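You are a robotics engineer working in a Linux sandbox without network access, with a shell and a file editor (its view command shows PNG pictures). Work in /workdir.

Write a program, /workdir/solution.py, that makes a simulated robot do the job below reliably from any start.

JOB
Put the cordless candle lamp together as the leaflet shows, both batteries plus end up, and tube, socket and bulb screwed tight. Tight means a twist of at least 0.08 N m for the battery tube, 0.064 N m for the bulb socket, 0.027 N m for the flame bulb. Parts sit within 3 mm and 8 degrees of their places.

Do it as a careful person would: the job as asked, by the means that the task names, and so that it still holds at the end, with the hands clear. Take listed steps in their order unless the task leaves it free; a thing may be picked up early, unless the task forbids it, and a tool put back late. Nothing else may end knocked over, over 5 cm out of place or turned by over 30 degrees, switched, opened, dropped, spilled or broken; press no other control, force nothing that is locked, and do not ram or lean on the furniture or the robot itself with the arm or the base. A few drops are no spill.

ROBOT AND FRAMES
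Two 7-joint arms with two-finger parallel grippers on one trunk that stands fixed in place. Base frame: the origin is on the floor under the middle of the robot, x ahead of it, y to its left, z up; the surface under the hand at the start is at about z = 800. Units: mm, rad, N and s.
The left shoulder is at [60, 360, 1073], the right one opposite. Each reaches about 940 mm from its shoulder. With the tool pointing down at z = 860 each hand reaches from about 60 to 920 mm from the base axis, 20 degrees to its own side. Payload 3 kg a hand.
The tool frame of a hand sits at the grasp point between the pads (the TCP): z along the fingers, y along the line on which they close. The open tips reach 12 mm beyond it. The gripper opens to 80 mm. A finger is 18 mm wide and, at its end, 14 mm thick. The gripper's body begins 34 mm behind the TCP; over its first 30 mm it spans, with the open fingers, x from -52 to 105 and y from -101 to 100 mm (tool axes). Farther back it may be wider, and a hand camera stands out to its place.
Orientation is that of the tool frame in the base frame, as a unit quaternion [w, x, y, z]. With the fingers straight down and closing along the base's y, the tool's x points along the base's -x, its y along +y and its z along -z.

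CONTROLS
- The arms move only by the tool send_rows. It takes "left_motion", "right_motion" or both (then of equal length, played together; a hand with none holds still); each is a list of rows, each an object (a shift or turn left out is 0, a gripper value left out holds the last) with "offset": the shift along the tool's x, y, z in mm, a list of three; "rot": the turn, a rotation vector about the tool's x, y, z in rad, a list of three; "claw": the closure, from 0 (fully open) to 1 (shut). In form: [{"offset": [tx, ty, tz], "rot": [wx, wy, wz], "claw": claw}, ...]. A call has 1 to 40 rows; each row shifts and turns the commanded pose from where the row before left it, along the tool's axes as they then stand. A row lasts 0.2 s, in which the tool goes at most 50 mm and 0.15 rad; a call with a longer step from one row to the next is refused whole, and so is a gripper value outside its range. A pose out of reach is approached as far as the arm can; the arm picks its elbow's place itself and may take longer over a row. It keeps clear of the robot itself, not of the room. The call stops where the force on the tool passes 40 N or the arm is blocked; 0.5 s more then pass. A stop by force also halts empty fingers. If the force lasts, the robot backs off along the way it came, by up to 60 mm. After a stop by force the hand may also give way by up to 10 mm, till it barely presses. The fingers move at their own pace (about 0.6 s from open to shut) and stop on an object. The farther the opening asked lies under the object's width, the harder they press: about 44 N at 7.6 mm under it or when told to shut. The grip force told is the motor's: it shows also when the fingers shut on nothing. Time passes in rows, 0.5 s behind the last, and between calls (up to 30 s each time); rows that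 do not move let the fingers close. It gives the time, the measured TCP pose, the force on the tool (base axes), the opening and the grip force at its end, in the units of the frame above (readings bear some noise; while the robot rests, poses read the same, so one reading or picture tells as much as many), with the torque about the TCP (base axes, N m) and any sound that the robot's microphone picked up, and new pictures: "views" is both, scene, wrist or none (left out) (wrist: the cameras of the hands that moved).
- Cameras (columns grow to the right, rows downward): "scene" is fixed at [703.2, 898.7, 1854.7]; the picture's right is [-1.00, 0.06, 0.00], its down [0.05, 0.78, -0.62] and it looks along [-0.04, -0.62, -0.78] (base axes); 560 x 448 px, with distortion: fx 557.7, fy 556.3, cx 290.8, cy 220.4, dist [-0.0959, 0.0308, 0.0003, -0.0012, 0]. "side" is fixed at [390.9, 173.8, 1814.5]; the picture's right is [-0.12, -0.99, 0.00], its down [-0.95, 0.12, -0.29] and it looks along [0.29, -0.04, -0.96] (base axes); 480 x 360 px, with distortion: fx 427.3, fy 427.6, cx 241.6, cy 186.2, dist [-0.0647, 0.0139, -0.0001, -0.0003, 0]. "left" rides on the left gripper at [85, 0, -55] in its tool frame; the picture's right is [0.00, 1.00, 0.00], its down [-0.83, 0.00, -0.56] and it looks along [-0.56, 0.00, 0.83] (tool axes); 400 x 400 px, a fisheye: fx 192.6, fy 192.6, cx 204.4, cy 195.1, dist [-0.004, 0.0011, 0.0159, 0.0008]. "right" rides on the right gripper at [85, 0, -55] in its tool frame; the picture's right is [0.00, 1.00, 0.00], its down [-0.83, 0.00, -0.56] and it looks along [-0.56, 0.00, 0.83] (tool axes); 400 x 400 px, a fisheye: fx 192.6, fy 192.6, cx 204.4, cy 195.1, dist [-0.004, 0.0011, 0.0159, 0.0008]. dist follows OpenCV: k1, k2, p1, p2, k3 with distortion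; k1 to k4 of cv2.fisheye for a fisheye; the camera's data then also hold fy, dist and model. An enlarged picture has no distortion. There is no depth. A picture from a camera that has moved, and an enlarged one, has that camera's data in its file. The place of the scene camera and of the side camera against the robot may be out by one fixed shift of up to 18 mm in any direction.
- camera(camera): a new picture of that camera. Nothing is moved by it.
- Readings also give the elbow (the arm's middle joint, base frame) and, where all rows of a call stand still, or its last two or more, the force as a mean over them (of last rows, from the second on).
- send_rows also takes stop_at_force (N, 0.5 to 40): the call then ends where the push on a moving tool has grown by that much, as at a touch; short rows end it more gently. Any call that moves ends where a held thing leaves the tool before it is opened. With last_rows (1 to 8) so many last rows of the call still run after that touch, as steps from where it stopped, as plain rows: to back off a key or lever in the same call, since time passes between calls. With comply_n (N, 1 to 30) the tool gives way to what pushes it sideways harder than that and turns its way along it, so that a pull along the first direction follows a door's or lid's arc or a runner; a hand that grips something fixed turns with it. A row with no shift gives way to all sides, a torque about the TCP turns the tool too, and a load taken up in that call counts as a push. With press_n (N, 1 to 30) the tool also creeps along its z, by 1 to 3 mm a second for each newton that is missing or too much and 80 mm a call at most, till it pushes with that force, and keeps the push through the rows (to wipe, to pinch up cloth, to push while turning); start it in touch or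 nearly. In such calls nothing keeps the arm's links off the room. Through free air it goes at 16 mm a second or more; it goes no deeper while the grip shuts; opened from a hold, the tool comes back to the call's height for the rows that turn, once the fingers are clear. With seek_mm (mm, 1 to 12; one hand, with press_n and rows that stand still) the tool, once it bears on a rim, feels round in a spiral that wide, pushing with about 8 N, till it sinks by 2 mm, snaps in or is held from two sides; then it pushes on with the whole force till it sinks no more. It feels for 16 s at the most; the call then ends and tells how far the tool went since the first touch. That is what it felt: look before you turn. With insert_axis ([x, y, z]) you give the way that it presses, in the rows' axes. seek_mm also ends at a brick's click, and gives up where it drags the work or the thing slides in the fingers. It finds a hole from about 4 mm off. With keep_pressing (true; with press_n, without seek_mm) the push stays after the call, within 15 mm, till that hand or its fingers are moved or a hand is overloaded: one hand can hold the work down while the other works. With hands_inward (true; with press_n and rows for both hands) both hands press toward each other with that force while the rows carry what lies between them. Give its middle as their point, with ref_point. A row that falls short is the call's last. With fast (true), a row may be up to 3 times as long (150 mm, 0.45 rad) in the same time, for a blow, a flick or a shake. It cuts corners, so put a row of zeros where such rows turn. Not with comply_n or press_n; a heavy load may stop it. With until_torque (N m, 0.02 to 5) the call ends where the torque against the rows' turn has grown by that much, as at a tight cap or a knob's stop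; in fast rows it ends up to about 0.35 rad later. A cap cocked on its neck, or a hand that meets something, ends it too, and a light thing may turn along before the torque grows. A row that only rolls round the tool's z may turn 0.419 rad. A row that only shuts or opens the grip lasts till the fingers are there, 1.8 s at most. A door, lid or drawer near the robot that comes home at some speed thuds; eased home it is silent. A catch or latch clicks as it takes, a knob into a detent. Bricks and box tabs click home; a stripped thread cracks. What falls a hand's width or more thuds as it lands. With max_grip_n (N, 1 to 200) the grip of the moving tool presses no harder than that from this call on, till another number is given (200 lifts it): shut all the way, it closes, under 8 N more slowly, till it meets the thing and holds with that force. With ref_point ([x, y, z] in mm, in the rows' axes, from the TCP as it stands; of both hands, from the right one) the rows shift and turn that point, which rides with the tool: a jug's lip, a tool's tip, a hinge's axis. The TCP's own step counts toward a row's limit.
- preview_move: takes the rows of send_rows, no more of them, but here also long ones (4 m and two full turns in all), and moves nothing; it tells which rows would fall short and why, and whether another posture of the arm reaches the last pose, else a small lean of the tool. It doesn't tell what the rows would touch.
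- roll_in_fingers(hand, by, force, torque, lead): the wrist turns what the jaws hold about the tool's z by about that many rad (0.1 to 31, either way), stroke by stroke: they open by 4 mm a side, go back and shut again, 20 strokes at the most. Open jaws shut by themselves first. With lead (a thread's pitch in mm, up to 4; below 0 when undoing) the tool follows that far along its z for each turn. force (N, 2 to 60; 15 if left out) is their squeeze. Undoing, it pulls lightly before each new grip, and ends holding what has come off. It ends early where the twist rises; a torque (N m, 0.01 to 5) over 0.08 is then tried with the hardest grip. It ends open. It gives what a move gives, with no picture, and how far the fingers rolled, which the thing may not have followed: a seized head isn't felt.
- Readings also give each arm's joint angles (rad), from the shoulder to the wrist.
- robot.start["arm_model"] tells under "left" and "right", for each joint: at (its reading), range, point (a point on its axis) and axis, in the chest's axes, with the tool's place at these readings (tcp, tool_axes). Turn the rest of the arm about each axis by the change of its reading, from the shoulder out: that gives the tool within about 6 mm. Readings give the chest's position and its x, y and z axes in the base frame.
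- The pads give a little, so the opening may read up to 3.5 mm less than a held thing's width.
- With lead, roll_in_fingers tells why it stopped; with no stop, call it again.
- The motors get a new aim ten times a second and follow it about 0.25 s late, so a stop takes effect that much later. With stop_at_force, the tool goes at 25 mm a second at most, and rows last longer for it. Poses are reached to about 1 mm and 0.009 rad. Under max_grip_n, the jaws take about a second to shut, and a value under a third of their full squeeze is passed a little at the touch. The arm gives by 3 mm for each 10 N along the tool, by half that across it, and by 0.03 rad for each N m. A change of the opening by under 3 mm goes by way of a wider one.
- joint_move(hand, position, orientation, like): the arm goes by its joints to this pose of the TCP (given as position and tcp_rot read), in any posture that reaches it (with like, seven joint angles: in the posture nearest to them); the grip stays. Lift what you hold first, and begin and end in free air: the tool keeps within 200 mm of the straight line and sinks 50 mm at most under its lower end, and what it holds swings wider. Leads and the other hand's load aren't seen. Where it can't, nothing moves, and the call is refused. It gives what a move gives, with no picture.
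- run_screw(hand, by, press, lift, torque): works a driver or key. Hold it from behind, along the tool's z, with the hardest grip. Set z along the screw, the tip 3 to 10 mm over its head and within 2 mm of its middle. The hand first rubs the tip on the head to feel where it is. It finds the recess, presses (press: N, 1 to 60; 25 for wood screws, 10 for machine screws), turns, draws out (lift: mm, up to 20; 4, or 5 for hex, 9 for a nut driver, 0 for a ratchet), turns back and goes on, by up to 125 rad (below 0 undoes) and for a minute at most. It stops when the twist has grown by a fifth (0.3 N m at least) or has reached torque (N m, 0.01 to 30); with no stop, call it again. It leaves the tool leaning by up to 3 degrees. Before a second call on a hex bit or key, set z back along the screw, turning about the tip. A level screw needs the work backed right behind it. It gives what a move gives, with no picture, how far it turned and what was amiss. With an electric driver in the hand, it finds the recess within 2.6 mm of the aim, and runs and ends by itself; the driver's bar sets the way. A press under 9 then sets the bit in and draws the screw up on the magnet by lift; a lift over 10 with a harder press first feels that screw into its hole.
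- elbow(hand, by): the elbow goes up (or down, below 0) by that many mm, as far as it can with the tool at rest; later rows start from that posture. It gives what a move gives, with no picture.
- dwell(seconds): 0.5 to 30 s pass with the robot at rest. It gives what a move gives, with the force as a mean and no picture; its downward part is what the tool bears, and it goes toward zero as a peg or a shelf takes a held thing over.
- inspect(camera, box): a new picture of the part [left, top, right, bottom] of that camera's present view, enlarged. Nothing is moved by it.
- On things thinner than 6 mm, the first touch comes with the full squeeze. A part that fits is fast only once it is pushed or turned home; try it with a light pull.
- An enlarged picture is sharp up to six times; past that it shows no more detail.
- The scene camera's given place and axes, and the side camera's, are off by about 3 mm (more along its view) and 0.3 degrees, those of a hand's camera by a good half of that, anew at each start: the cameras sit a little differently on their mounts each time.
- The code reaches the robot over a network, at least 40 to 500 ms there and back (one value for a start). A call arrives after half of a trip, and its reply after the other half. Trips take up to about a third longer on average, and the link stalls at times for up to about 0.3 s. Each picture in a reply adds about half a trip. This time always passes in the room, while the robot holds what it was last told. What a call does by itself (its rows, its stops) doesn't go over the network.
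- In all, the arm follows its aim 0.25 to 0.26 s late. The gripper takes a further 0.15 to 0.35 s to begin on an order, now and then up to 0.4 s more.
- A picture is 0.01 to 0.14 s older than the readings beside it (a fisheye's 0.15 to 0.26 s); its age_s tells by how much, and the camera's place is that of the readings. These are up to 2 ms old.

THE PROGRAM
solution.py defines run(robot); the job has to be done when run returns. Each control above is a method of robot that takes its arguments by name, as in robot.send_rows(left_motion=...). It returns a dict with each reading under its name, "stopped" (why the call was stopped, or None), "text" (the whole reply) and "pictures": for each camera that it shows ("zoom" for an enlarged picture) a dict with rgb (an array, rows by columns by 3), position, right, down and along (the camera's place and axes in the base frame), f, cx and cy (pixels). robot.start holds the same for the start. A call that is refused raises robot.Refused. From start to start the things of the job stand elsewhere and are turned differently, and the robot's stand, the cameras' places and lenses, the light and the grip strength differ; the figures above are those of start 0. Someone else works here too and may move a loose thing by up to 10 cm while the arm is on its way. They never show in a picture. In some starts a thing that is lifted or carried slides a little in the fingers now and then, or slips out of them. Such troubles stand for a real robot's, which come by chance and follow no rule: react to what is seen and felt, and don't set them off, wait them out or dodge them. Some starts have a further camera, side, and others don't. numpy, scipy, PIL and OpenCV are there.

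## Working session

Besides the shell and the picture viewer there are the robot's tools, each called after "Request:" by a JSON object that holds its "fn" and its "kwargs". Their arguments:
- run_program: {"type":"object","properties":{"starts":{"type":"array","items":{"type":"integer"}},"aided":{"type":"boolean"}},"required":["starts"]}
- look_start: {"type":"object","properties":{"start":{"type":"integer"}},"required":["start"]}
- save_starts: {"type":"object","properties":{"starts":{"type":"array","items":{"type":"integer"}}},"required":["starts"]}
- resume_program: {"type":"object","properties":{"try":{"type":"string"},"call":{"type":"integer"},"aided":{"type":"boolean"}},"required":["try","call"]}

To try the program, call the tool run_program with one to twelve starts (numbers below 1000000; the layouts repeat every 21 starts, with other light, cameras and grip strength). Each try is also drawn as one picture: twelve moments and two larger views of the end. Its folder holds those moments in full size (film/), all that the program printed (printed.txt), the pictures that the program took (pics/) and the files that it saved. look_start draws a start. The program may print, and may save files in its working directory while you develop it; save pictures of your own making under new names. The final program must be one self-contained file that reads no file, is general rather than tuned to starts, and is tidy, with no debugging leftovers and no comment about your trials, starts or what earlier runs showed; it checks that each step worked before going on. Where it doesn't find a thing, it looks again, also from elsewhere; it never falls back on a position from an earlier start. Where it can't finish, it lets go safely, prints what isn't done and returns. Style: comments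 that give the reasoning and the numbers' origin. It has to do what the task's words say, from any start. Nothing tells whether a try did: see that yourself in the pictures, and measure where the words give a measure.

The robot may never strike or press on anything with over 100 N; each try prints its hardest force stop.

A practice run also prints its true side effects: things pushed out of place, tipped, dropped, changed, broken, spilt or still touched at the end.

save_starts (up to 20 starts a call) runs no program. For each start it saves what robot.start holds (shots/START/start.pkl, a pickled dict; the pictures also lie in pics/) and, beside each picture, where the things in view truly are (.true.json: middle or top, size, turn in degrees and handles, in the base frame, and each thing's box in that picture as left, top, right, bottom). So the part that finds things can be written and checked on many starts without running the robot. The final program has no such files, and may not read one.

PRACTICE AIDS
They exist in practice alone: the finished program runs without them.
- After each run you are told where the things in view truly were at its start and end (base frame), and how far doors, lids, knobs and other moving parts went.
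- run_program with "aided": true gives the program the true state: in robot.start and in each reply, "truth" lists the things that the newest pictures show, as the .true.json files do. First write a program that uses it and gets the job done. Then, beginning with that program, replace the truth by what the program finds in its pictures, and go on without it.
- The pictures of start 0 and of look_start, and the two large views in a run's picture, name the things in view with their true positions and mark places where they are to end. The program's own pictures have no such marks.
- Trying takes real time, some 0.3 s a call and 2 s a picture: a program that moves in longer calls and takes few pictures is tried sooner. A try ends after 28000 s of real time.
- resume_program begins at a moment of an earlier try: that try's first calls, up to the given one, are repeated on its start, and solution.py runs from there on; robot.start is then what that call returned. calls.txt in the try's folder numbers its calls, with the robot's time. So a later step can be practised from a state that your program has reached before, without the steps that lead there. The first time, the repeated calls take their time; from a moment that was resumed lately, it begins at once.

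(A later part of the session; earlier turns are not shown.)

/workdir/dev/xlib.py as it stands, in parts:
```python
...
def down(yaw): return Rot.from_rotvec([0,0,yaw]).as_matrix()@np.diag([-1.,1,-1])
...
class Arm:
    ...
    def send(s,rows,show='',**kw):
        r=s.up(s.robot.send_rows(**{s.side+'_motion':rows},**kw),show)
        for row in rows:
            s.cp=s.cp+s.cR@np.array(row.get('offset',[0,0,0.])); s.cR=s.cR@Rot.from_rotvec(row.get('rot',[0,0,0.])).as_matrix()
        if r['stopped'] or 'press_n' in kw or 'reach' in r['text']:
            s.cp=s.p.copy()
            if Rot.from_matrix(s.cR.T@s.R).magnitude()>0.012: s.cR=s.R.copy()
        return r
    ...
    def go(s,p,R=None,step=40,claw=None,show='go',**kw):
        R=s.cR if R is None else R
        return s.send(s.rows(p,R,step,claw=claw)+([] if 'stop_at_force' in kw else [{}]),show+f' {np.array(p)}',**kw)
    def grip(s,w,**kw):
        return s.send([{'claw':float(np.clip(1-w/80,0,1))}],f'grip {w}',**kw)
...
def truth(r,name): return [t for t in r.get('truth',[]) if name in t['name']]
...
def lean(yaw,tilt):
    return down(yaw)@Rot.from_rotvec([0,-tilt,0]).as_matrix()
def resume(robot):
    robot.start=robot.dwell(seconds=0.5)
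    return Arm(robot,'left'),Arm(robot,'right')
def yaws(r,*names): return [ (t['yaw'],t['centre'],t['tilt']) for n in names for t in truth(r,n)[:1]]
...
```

View /workdir/tmp/a.png

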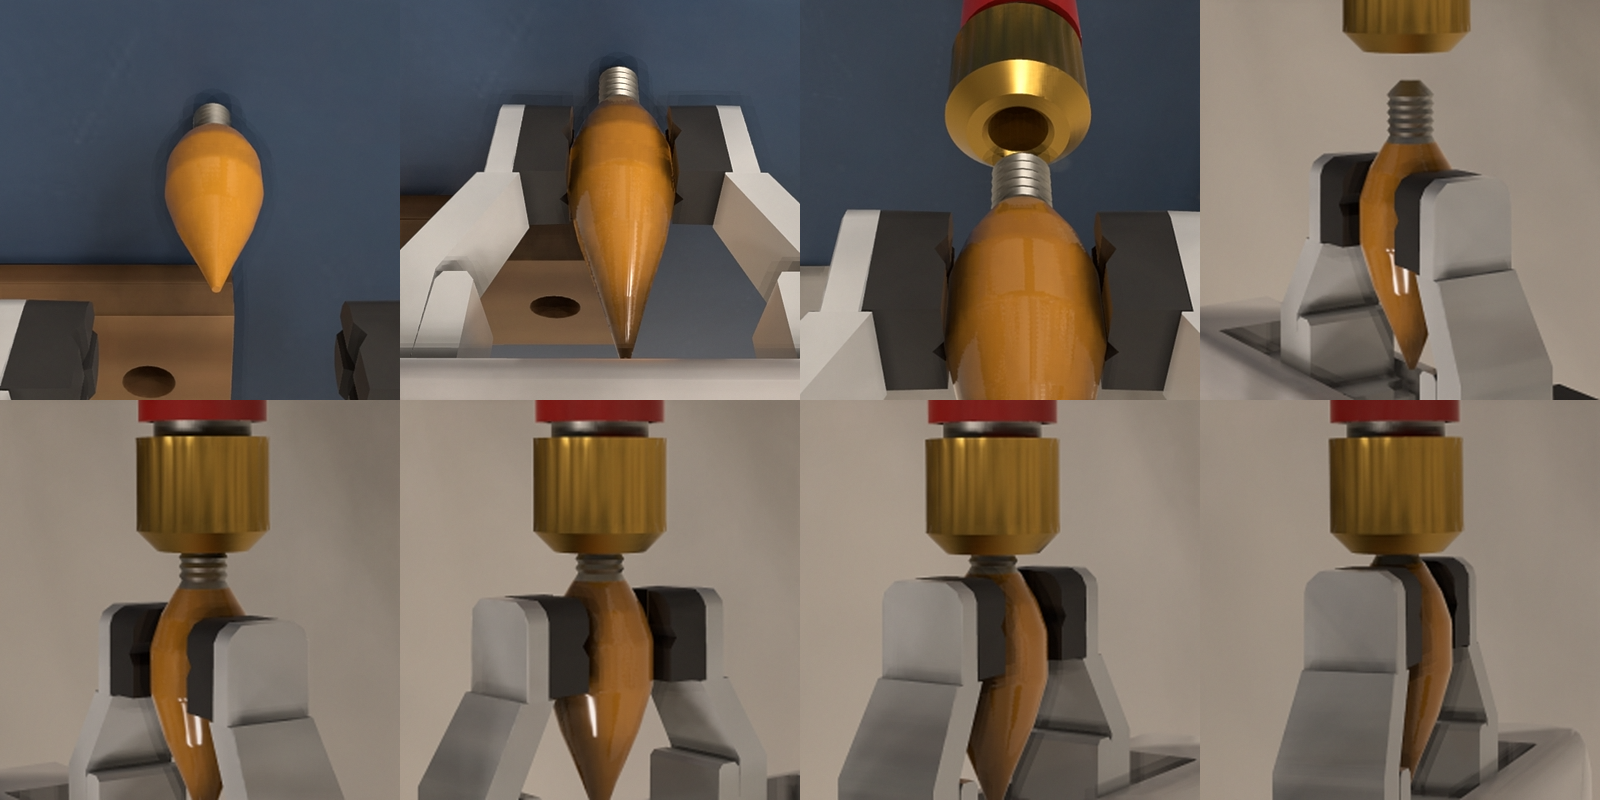

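```bash
cd /workdir; cat > dev/x1.py <<'E'
def run(robot):
    L,R=resume(robot)
    R.grip(30)
    R.send([{'rot':[0,0,-.4]}]*10+[{}],'back',views='wrist')
    b=truth(R.r,'bulb')[-1]; ax=np.array(b['centre'][:2]); print(b)
    R.go([*ax,b['foot_top_z'][0]+29],down(1.8))
    for g,press,n in ((6,3,7),(10,4,4),(20,8,4),(30,10,4),(200,14,4)):
        R.grip(0,max_grip_n=g)
        T=[]
        for i in range(n):
            R.send([{'rot':[0,0,.15]}]*(2 if g==6 else 1),None,press_n=press)
            T.append(R.t[2])
            ex=[l for l in R.r['text'].split('\n') if 'heard' in l]
            if ex: print(ex)
        R.send([{}],f'g{g}',views='wrist'); print('   T',T,yaws(R.r,'flame','socket','tube','foot'))
        R.grip(30)
        R.go([*ax,b['foot_top_z'][0]+29],down(1.8))
E
cat dev/xlib.py dev/x1.py > solution.py; tail -1 runs/011_start5/calls.txt
```

```text
157 457.9 s inspect
```

Request:
{"fn": "resume_program", "kwargs": {"try": "011_start5", "call": 157, "aided": true}}

```text
start 5: the program ran to its end; ended at 515 s after 47 calls; force stops 0; side effects: lamp bulb is still touched; picture: runs/012_start5/film.png
truly, at the start (base frame, mm): weighted lamp foot middle [694.0, -80.0, 820.0], turned 140.0 degrees; battery middle [606.0, -380.0, 825.0], turned 35.0 degrees; battery middle [757.0, -235.0, 825.0], turned 28.0 degrees; candle sleeve middle [598.0, -8.0, 848.0], turned -86.0 degrees; holly ring middle [582.0, -133.0, 808.0], turned -93.0 degrees; battery tube middle [578.0, 98.0, 860.0], turned -167.0 degrees; bulb socket middle [641.0, 187.0, 811.0], turned 104.0 degrees; flame bulb middle [596.0, -207.0, 829.0], turned 53.0 degrees; leaflet middle [787.0, 229.0, 933.0], turned -88.0 degrees; drilled parts block middle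 [680.0, -300.0, 810.0], turned -90.0 degrees; top wrapping sideboard drawer middle [674.0, 250.0, 630.0], slid to 0.0 (shut 0.0, open 308.0)
truly, at the end (base frame, mm): weighted lamp foot middle [689.0, -83.0, 820.0], turned 50.0 degrees; candle sleeve middle [688.0, -83.0, 892.0], turned -135.0 degrees; holly ring middle [689.0, -83.0, 852.0], turned 165.0 degrees; battery tube middle [689.0, -83.0, 890.0], turned 104.0 degrees; bulb socket middle [689.0, -83.0, 954.0], turned 49.0 degrees; flame bulb middle [689.0, -83.0, 984.0], turned -3.0 degrees; leaflet middle [787.0, 229.0, 933.0], turned -88.0 degrees; drilled parts block middle [680.0, -300.0, 810.0], turned -90.0 degrees; top wrapping sideboard drawer middle [674.0, 250.0, 630.0], slid to 0.0 (shut 0.0, open 308.0)
truly, parts that move: top wrapping sideboard drawer slides from 0 (shut) to 308 (open) mm: 0 at the start, 0 to 0 on the way, 0 at the end; right wrapping sideboard door turns from 0 (shut) to 108 (open) degrees: 0 at the start, 0 to 0 on the way, 0 at the end
, 984.0], 0), (100.0, [692.0, -80.0, 954.0], 0), (145.0, [692.0, -80.0, 890.0], 0), (88.0, [692.0, -80.0, 820.0], 0)]
[grip 30] t=485.3 p=[691.7 -81.5 982.1] rv=[0.004, -0.002, 1.198] F=[-0.5  0.5  0.3] T=[0.0, 0.0, -0.01] w=30.4 g=0.0 []
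[go [691. -81. 984.]] t=487.1 p=[691.2 -80.8 982.9] rv=[0.005, 0.005, 1.799] F=[ 0.2  0.1 -0.2] T=[0.03, 0.04, 0.02] w=30.4 g=0.1 []
[grip 0] t=488.5 p=[691.7 -80.6 982.9] rv=[0.005, 0.005, 1.799] F=[ 0.4  0.2 -0.5] T=[0.03, 0.02, -0.01] w=20.2 g=18.0 []
[g20] t=492.7 p=[691.5 -81.1 982. ] rv=[-0.002, -0.006, 1.208] F=[-0.1 -0.7  6.9] T=[0.02, 0.0, 0.19] w=20.1 g=20.4 []
   T [np.float64(0.09), np.float64(0.08), np.float64(0.12), np.float64(0.27)] [(31.0, [691.0, -82.0, 984.0], 0), (83.0, [691.0, -82.0, 954.0], 0), (139.0, [691.0, -82.0, 890.0], 0), (85.0, [691.0, -82.0, 820.0], 0)]
[grip 30] t=494.4 p=[691.5 -81.2 982. ] rv=[0.0, -0.004, 1.208] F=[ 0.6 -0.4 -0.1] T=[0.02, 0.02, 0.02] w=30.3 g=0.0 []
[go [691. -81. 984.]] t=496.2 p=[690.3 -81.2 980.6] rv=[0.005, 0.007, 1.792] F=[-0.4 -0.2 -0.5] T=[0.01, 0.0, -0.02] w=30.3 g=0.0 []
[grip 0] t=497.7 p=[690.6 -81.1 980.5] rv=[0.005, 0.007, 1.792] F=[-0.3  0.1  0.1] T=[-0.03, 0.05, -0.02] w=19.9 g=26.4 []
[g30] t=501.9 p=[691.5 -81.3 979.3] rv=[-0.002, 0.002, 1.198] F=[-0.1 -0.5  8.6] T=[0.0, -0.01, 0.15] w=19.8 g=26.3 []
   T [np.float64(0.3), np.float64(0.19), np.float64(0.2), np.float64(0.17)] [(24.0, [691.0, -82.0, 984.0], 0), (76.0, [691.0, -82.0, 954.0], 0), (132.0, [691.0, -82.0, 890.0], 0), (78.0, [691.0, -82.0, 820.0], 0)]
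[grip 30] t=503.5 p=[691.5 -81.3 979.3] rv=[-0.002, 0.002, 1.198] F=[ 1.2 -0.7  0. ] T=[0.0, 0.0, 0.01] w=30.0 g=0.1 []
[go [691. -81. 984.]] t=505.4 p=[689.4 -80.1 979. ] rv=[0.002, 0.009, 1.791] F=[-0.1 -0.7  0.9] T=[-0.01, 0.04, -0.01] w=30.0 g=0.0 []
[grip 0] t=506.8 p=[689.9 -80.1 979. ] rv=[0.002, 0.009, 1.789] F=[2.8 0.  0.7] T=[0.01, -0.01, 0.0] w=19.5 g=40.2 []
[g200] t=511.1 p=[690.2 -80.6 979. ] rv=[0.0, 0.002, 1.201] F=[-2.6 -0.7 13.3] T=[-0.1, 0.08, 0.29] w=19.4 g=40.3 []
   T [np.float64(0.34), np.float64(0.32), np.float64(0.33), np.float64(0.42)] [(-4.0, [689.0, -83.0, 984.0], 0), (49.0, [689.0, -83.0, 954.0], 0), (104.0, [689.0, -83.0, 890.0], 0), (50.0, [689.0, -83.0, 820.0], 0)]
[grip 30] t=512.8 p=[690.  -80.6 979.1] rv=[0.0, 0.004, 1.204] F=[-0.2 -0.5 -0.2] T=[0.03, -0.04, 0.02] w=29.7 g=0.0 []
[go [691. -81. 984.]] t=514.6 p=[690.3 -80.3 979.1] rv=[0.002, 0.002, 1.792] F=[-0.6  1.7  5.4] T=[-0.06, -0.04, -0.05] w=29.7 g=0.1 []
```

```bash
cd /workdir; cut -c1-330 runs/012_start5/printed.txt | sed 's/ \[\]$//' | grep -v "^\[go"| head -60
```

```text
[grip 30] t=460.0 p=[692.8 -81.8 979.5] rv=[-0.0, 0.002, -2.232] F=[ 0.  -0.1  0.6] T=[0.02, -0.01, -0.04] w=29.7 g=0.0
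[back] t=462.8 p=[693.6 -82.1 980. ] rv=[0.002, 0.0, 1.771] F=[-0.3  0.2 -0.7] T=[0.0, -0.02, -0.01] w=29.7 g=0.1
{'name': 'flame bulb', 'centre': [691.0, -81.0, 985.0], 'size': [21.0, 21.0, 59.0], 'yaw': -165.0, 'tilt': 0, 'foot_top_z': [955.0, 1014.0]}
[grip 0] t=465.7 p=[691.8 -81.6 983.7] rv=[0.002, 0.0, 1.805] F=[-1.1 -1.2 -0.4] T=[-0.01, 0.0, 0.02] w=20.8 g=5.0
[g6] t=473.5 p=[691.5 -81.  982.5] rv=[-0.002, 0.002, -0.301] F=[-1.1  1.8  2.4] T=[-0.02, -0.01, 0.0] w=20.9 g=4.6
   T [np.float64(0.01), np.float64(0.01), np.float64(0.05), np.float64(-0.01), np.float64(-0.02), np.float64(-0.04), np.float64(0.01)] [(74.0, [692.0, -81.0, 984.0], 1), (101.0, [692.0, -81.0, 954.0], 0), (146.0, [692.0, -81.0, 890.0], 0), (89.0, [691.0, -81.0, 820.0], 0)]
[grip 30] t=474.8 p=[691.9 -81.8 981.4] rv=[-0.002, 0.002, -0.297] F=[-0.1  0.4  0. ] T=[-0.03, -0.01, 0.04] w=29.7 g=0.0
[grip 0] t=480.2 p=[691.9 -81.2 983.5] rv=[0.002, 0.0, 1.799] F=[-1.5  1.2 -0.1] T=[0.01, 0.05, 0.0] w=20.3 g=9.6
[g10] t=484.2 p=[691.6 -81.3 983.1] rv=[0.006, 0.0, 1.208] F=[-1.4  0.4  2.8] T=[0.01, 0.01, 0.02] w=20.1 g=8.7
   T [np.float64(0.01), np.float64(0.01), np.float64(0.01), np.float64(0.01)] [(48.0, [692.0, -80.0, 984.0], 0), (100.0, [692.0, -80.0, 954.0], 0), (145.0, [692.0, -80.0, 890.0], 0), (88.0, [692.0, -80.0, 820.0], 0)]
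[grip 30] t=485.3 p=[691.7 -81.5 982.1] rv=[0.004, -0.002, 1.198] F=[-0.5  0.5  0.3] T=[0.0, 0.0, -0.01] w=30.4 g=0.0
[grip 0] t=488.5 p=[691.7 -80.6 982.9] rv=[0.005, 0.005, 1.799] F=[ 0.4  0.2 -0.5] T=[0.03, 0.02, -0.01] w=20.2 g=18.0
[g20] t=492.7 p=[691.5 -81.1 982. ] rv=[-0.002, -0.006, 1.208] F=[-0.1 -0.7  6.9] T=[0.02, 0.0, 0.19] w=20.1 g=20.4
   T [np.float64(0.09), np.float64(0.08), np.float64(0.12), np.float64(0.27)] [(31.0, [691.0, -82.0, 984.0], 0), (83.0, [691.0, -82.0, 954.0], 0), (139.0, [691.0, -82.0, 890.0], 0), (85.0, [691.0, -82.0, 820.0], 0)]
[grip 30] t=494.4 p=[691.5 -81.2 982. ] rv=[0.0, -0.004, 1.208] F=[ 0.6 -0.4 -0.1] T=[0.02, 0.02, 0.02] w=30.3 g=0.0
[grip 0] t=497.7 p=[690.6 -81.1 980.5] rv=[0.005, 0.007, 1.792] F=[-0.3  0.1  0.1] T=[-0.03, 0.05, -0.02] w=19.9 g=26.4
[g30] t=501.9 p=[691.5 -81.3 979.3] rv=[-0.002, 0.002, 1.198] F=[-0.1 -0.5  8.6] T=[0.0, -0.01, 0.15] w=19.8 g=26.3
   T [np.float64(0.3), np.float64(0.19), np.float64(0.2), np.float64(0.17)] [(24.0, [691.0, -82.0, 984.0], 0), (76.0, [691.0, -82.0, 954.0], 0), (132.0, [691.0, -82.0, 890.0], 0), (78.0, [691.0, -82.0, 820.0], 0)]
[grip 30] t=503.5 p=[691.5 -81.3 979.3] rv=[-0.002, 0.002, 1.198] F=[ 1.2 -0.7  0. ] T=[0.0, 0.0, 0.01] w=30.0 g=0.1
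[grip 0] t=506.8 p=[689.9 -80.1 979. ] rv=[0.002, 0.009, 1.789] F=[2.8 0.  0.7] T=[0.01, -0.01, 0.0] w=19.5 g=40.2
[g200] t=511.1 p=[690.2 -80.6 979. ] rv=[0.0, 0.002, 1.201] F=[-2.6 -0.7 13.3] T=[-0.1, 0.08, 0.29] w=19.4 g=40.3
   T [np.float64(0.34), np.float64(0.32), np.float64(0.33), np.float64(0.42)] [(-4.0, [689.0, -83.0, 984.0], 0), (49.0, [689.0, -83.0, 954.0], 0), (104.0, [689.0, -83.0, 890.0], 0), (50.0, [689.0, -83.0, 820.0], 0)]
[grip 30] t=512.8 p=[690.  -80.6 979.1] rv=[0.0, 0.004, 1.204] F=[-0.2 -0.5 -0.2] T=[0.03, -0.04, 0.02] w=29.7 g=0.0
```

```bash
cd /workdir; cat > dev/x1.py <<'E'
def run(robot):
    L,R=Arm(robot,'left'),Arm(robot,'right')
    D=[]
    def keep(tag,A,r):
        for c,p in r['pictures'].items():
            D.append(dict(tag=tag,cam=c,side=A.side,pic=p,p=A.p.copy(),R=A.R.copy(),w=A.w,truth=r.get('truth')))
    def ins(tag,A,box): keep(tag,A,robot.inspect(camera=A.side,box=box))
    def fingers(A):
        ins('f80',A,[85,225,175,315]); ins('f80',A,[235,225,325,315])
    def survey(A,y):
        A.go([640,y,1130],lean(0,0.17),step=48,views='wrist',show=None or ''); keep('wide',A,A.r)
        ins('sur',A,[55,55,235,235]); ins('sur',A,[175,55,355,235])
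    L.go([500,380,1130],down(0),step=48)
    survey(R,-290); fingers(R)
    survey(R,-60)
    R.grip(0); ins('f0',R,[165,225,245,305]); R.go([560,-300,1130],down(0),step=48,claw=0)
    survey(L,170); fingers(L)
    L.grip(0); ins('f0',L,[165,225,245,305])
    pickle.dump(D,open('data.pkl','wb'))
E
cat dev/xlib.py dev/x1.py > solution.py
```

```text
(no output)
```

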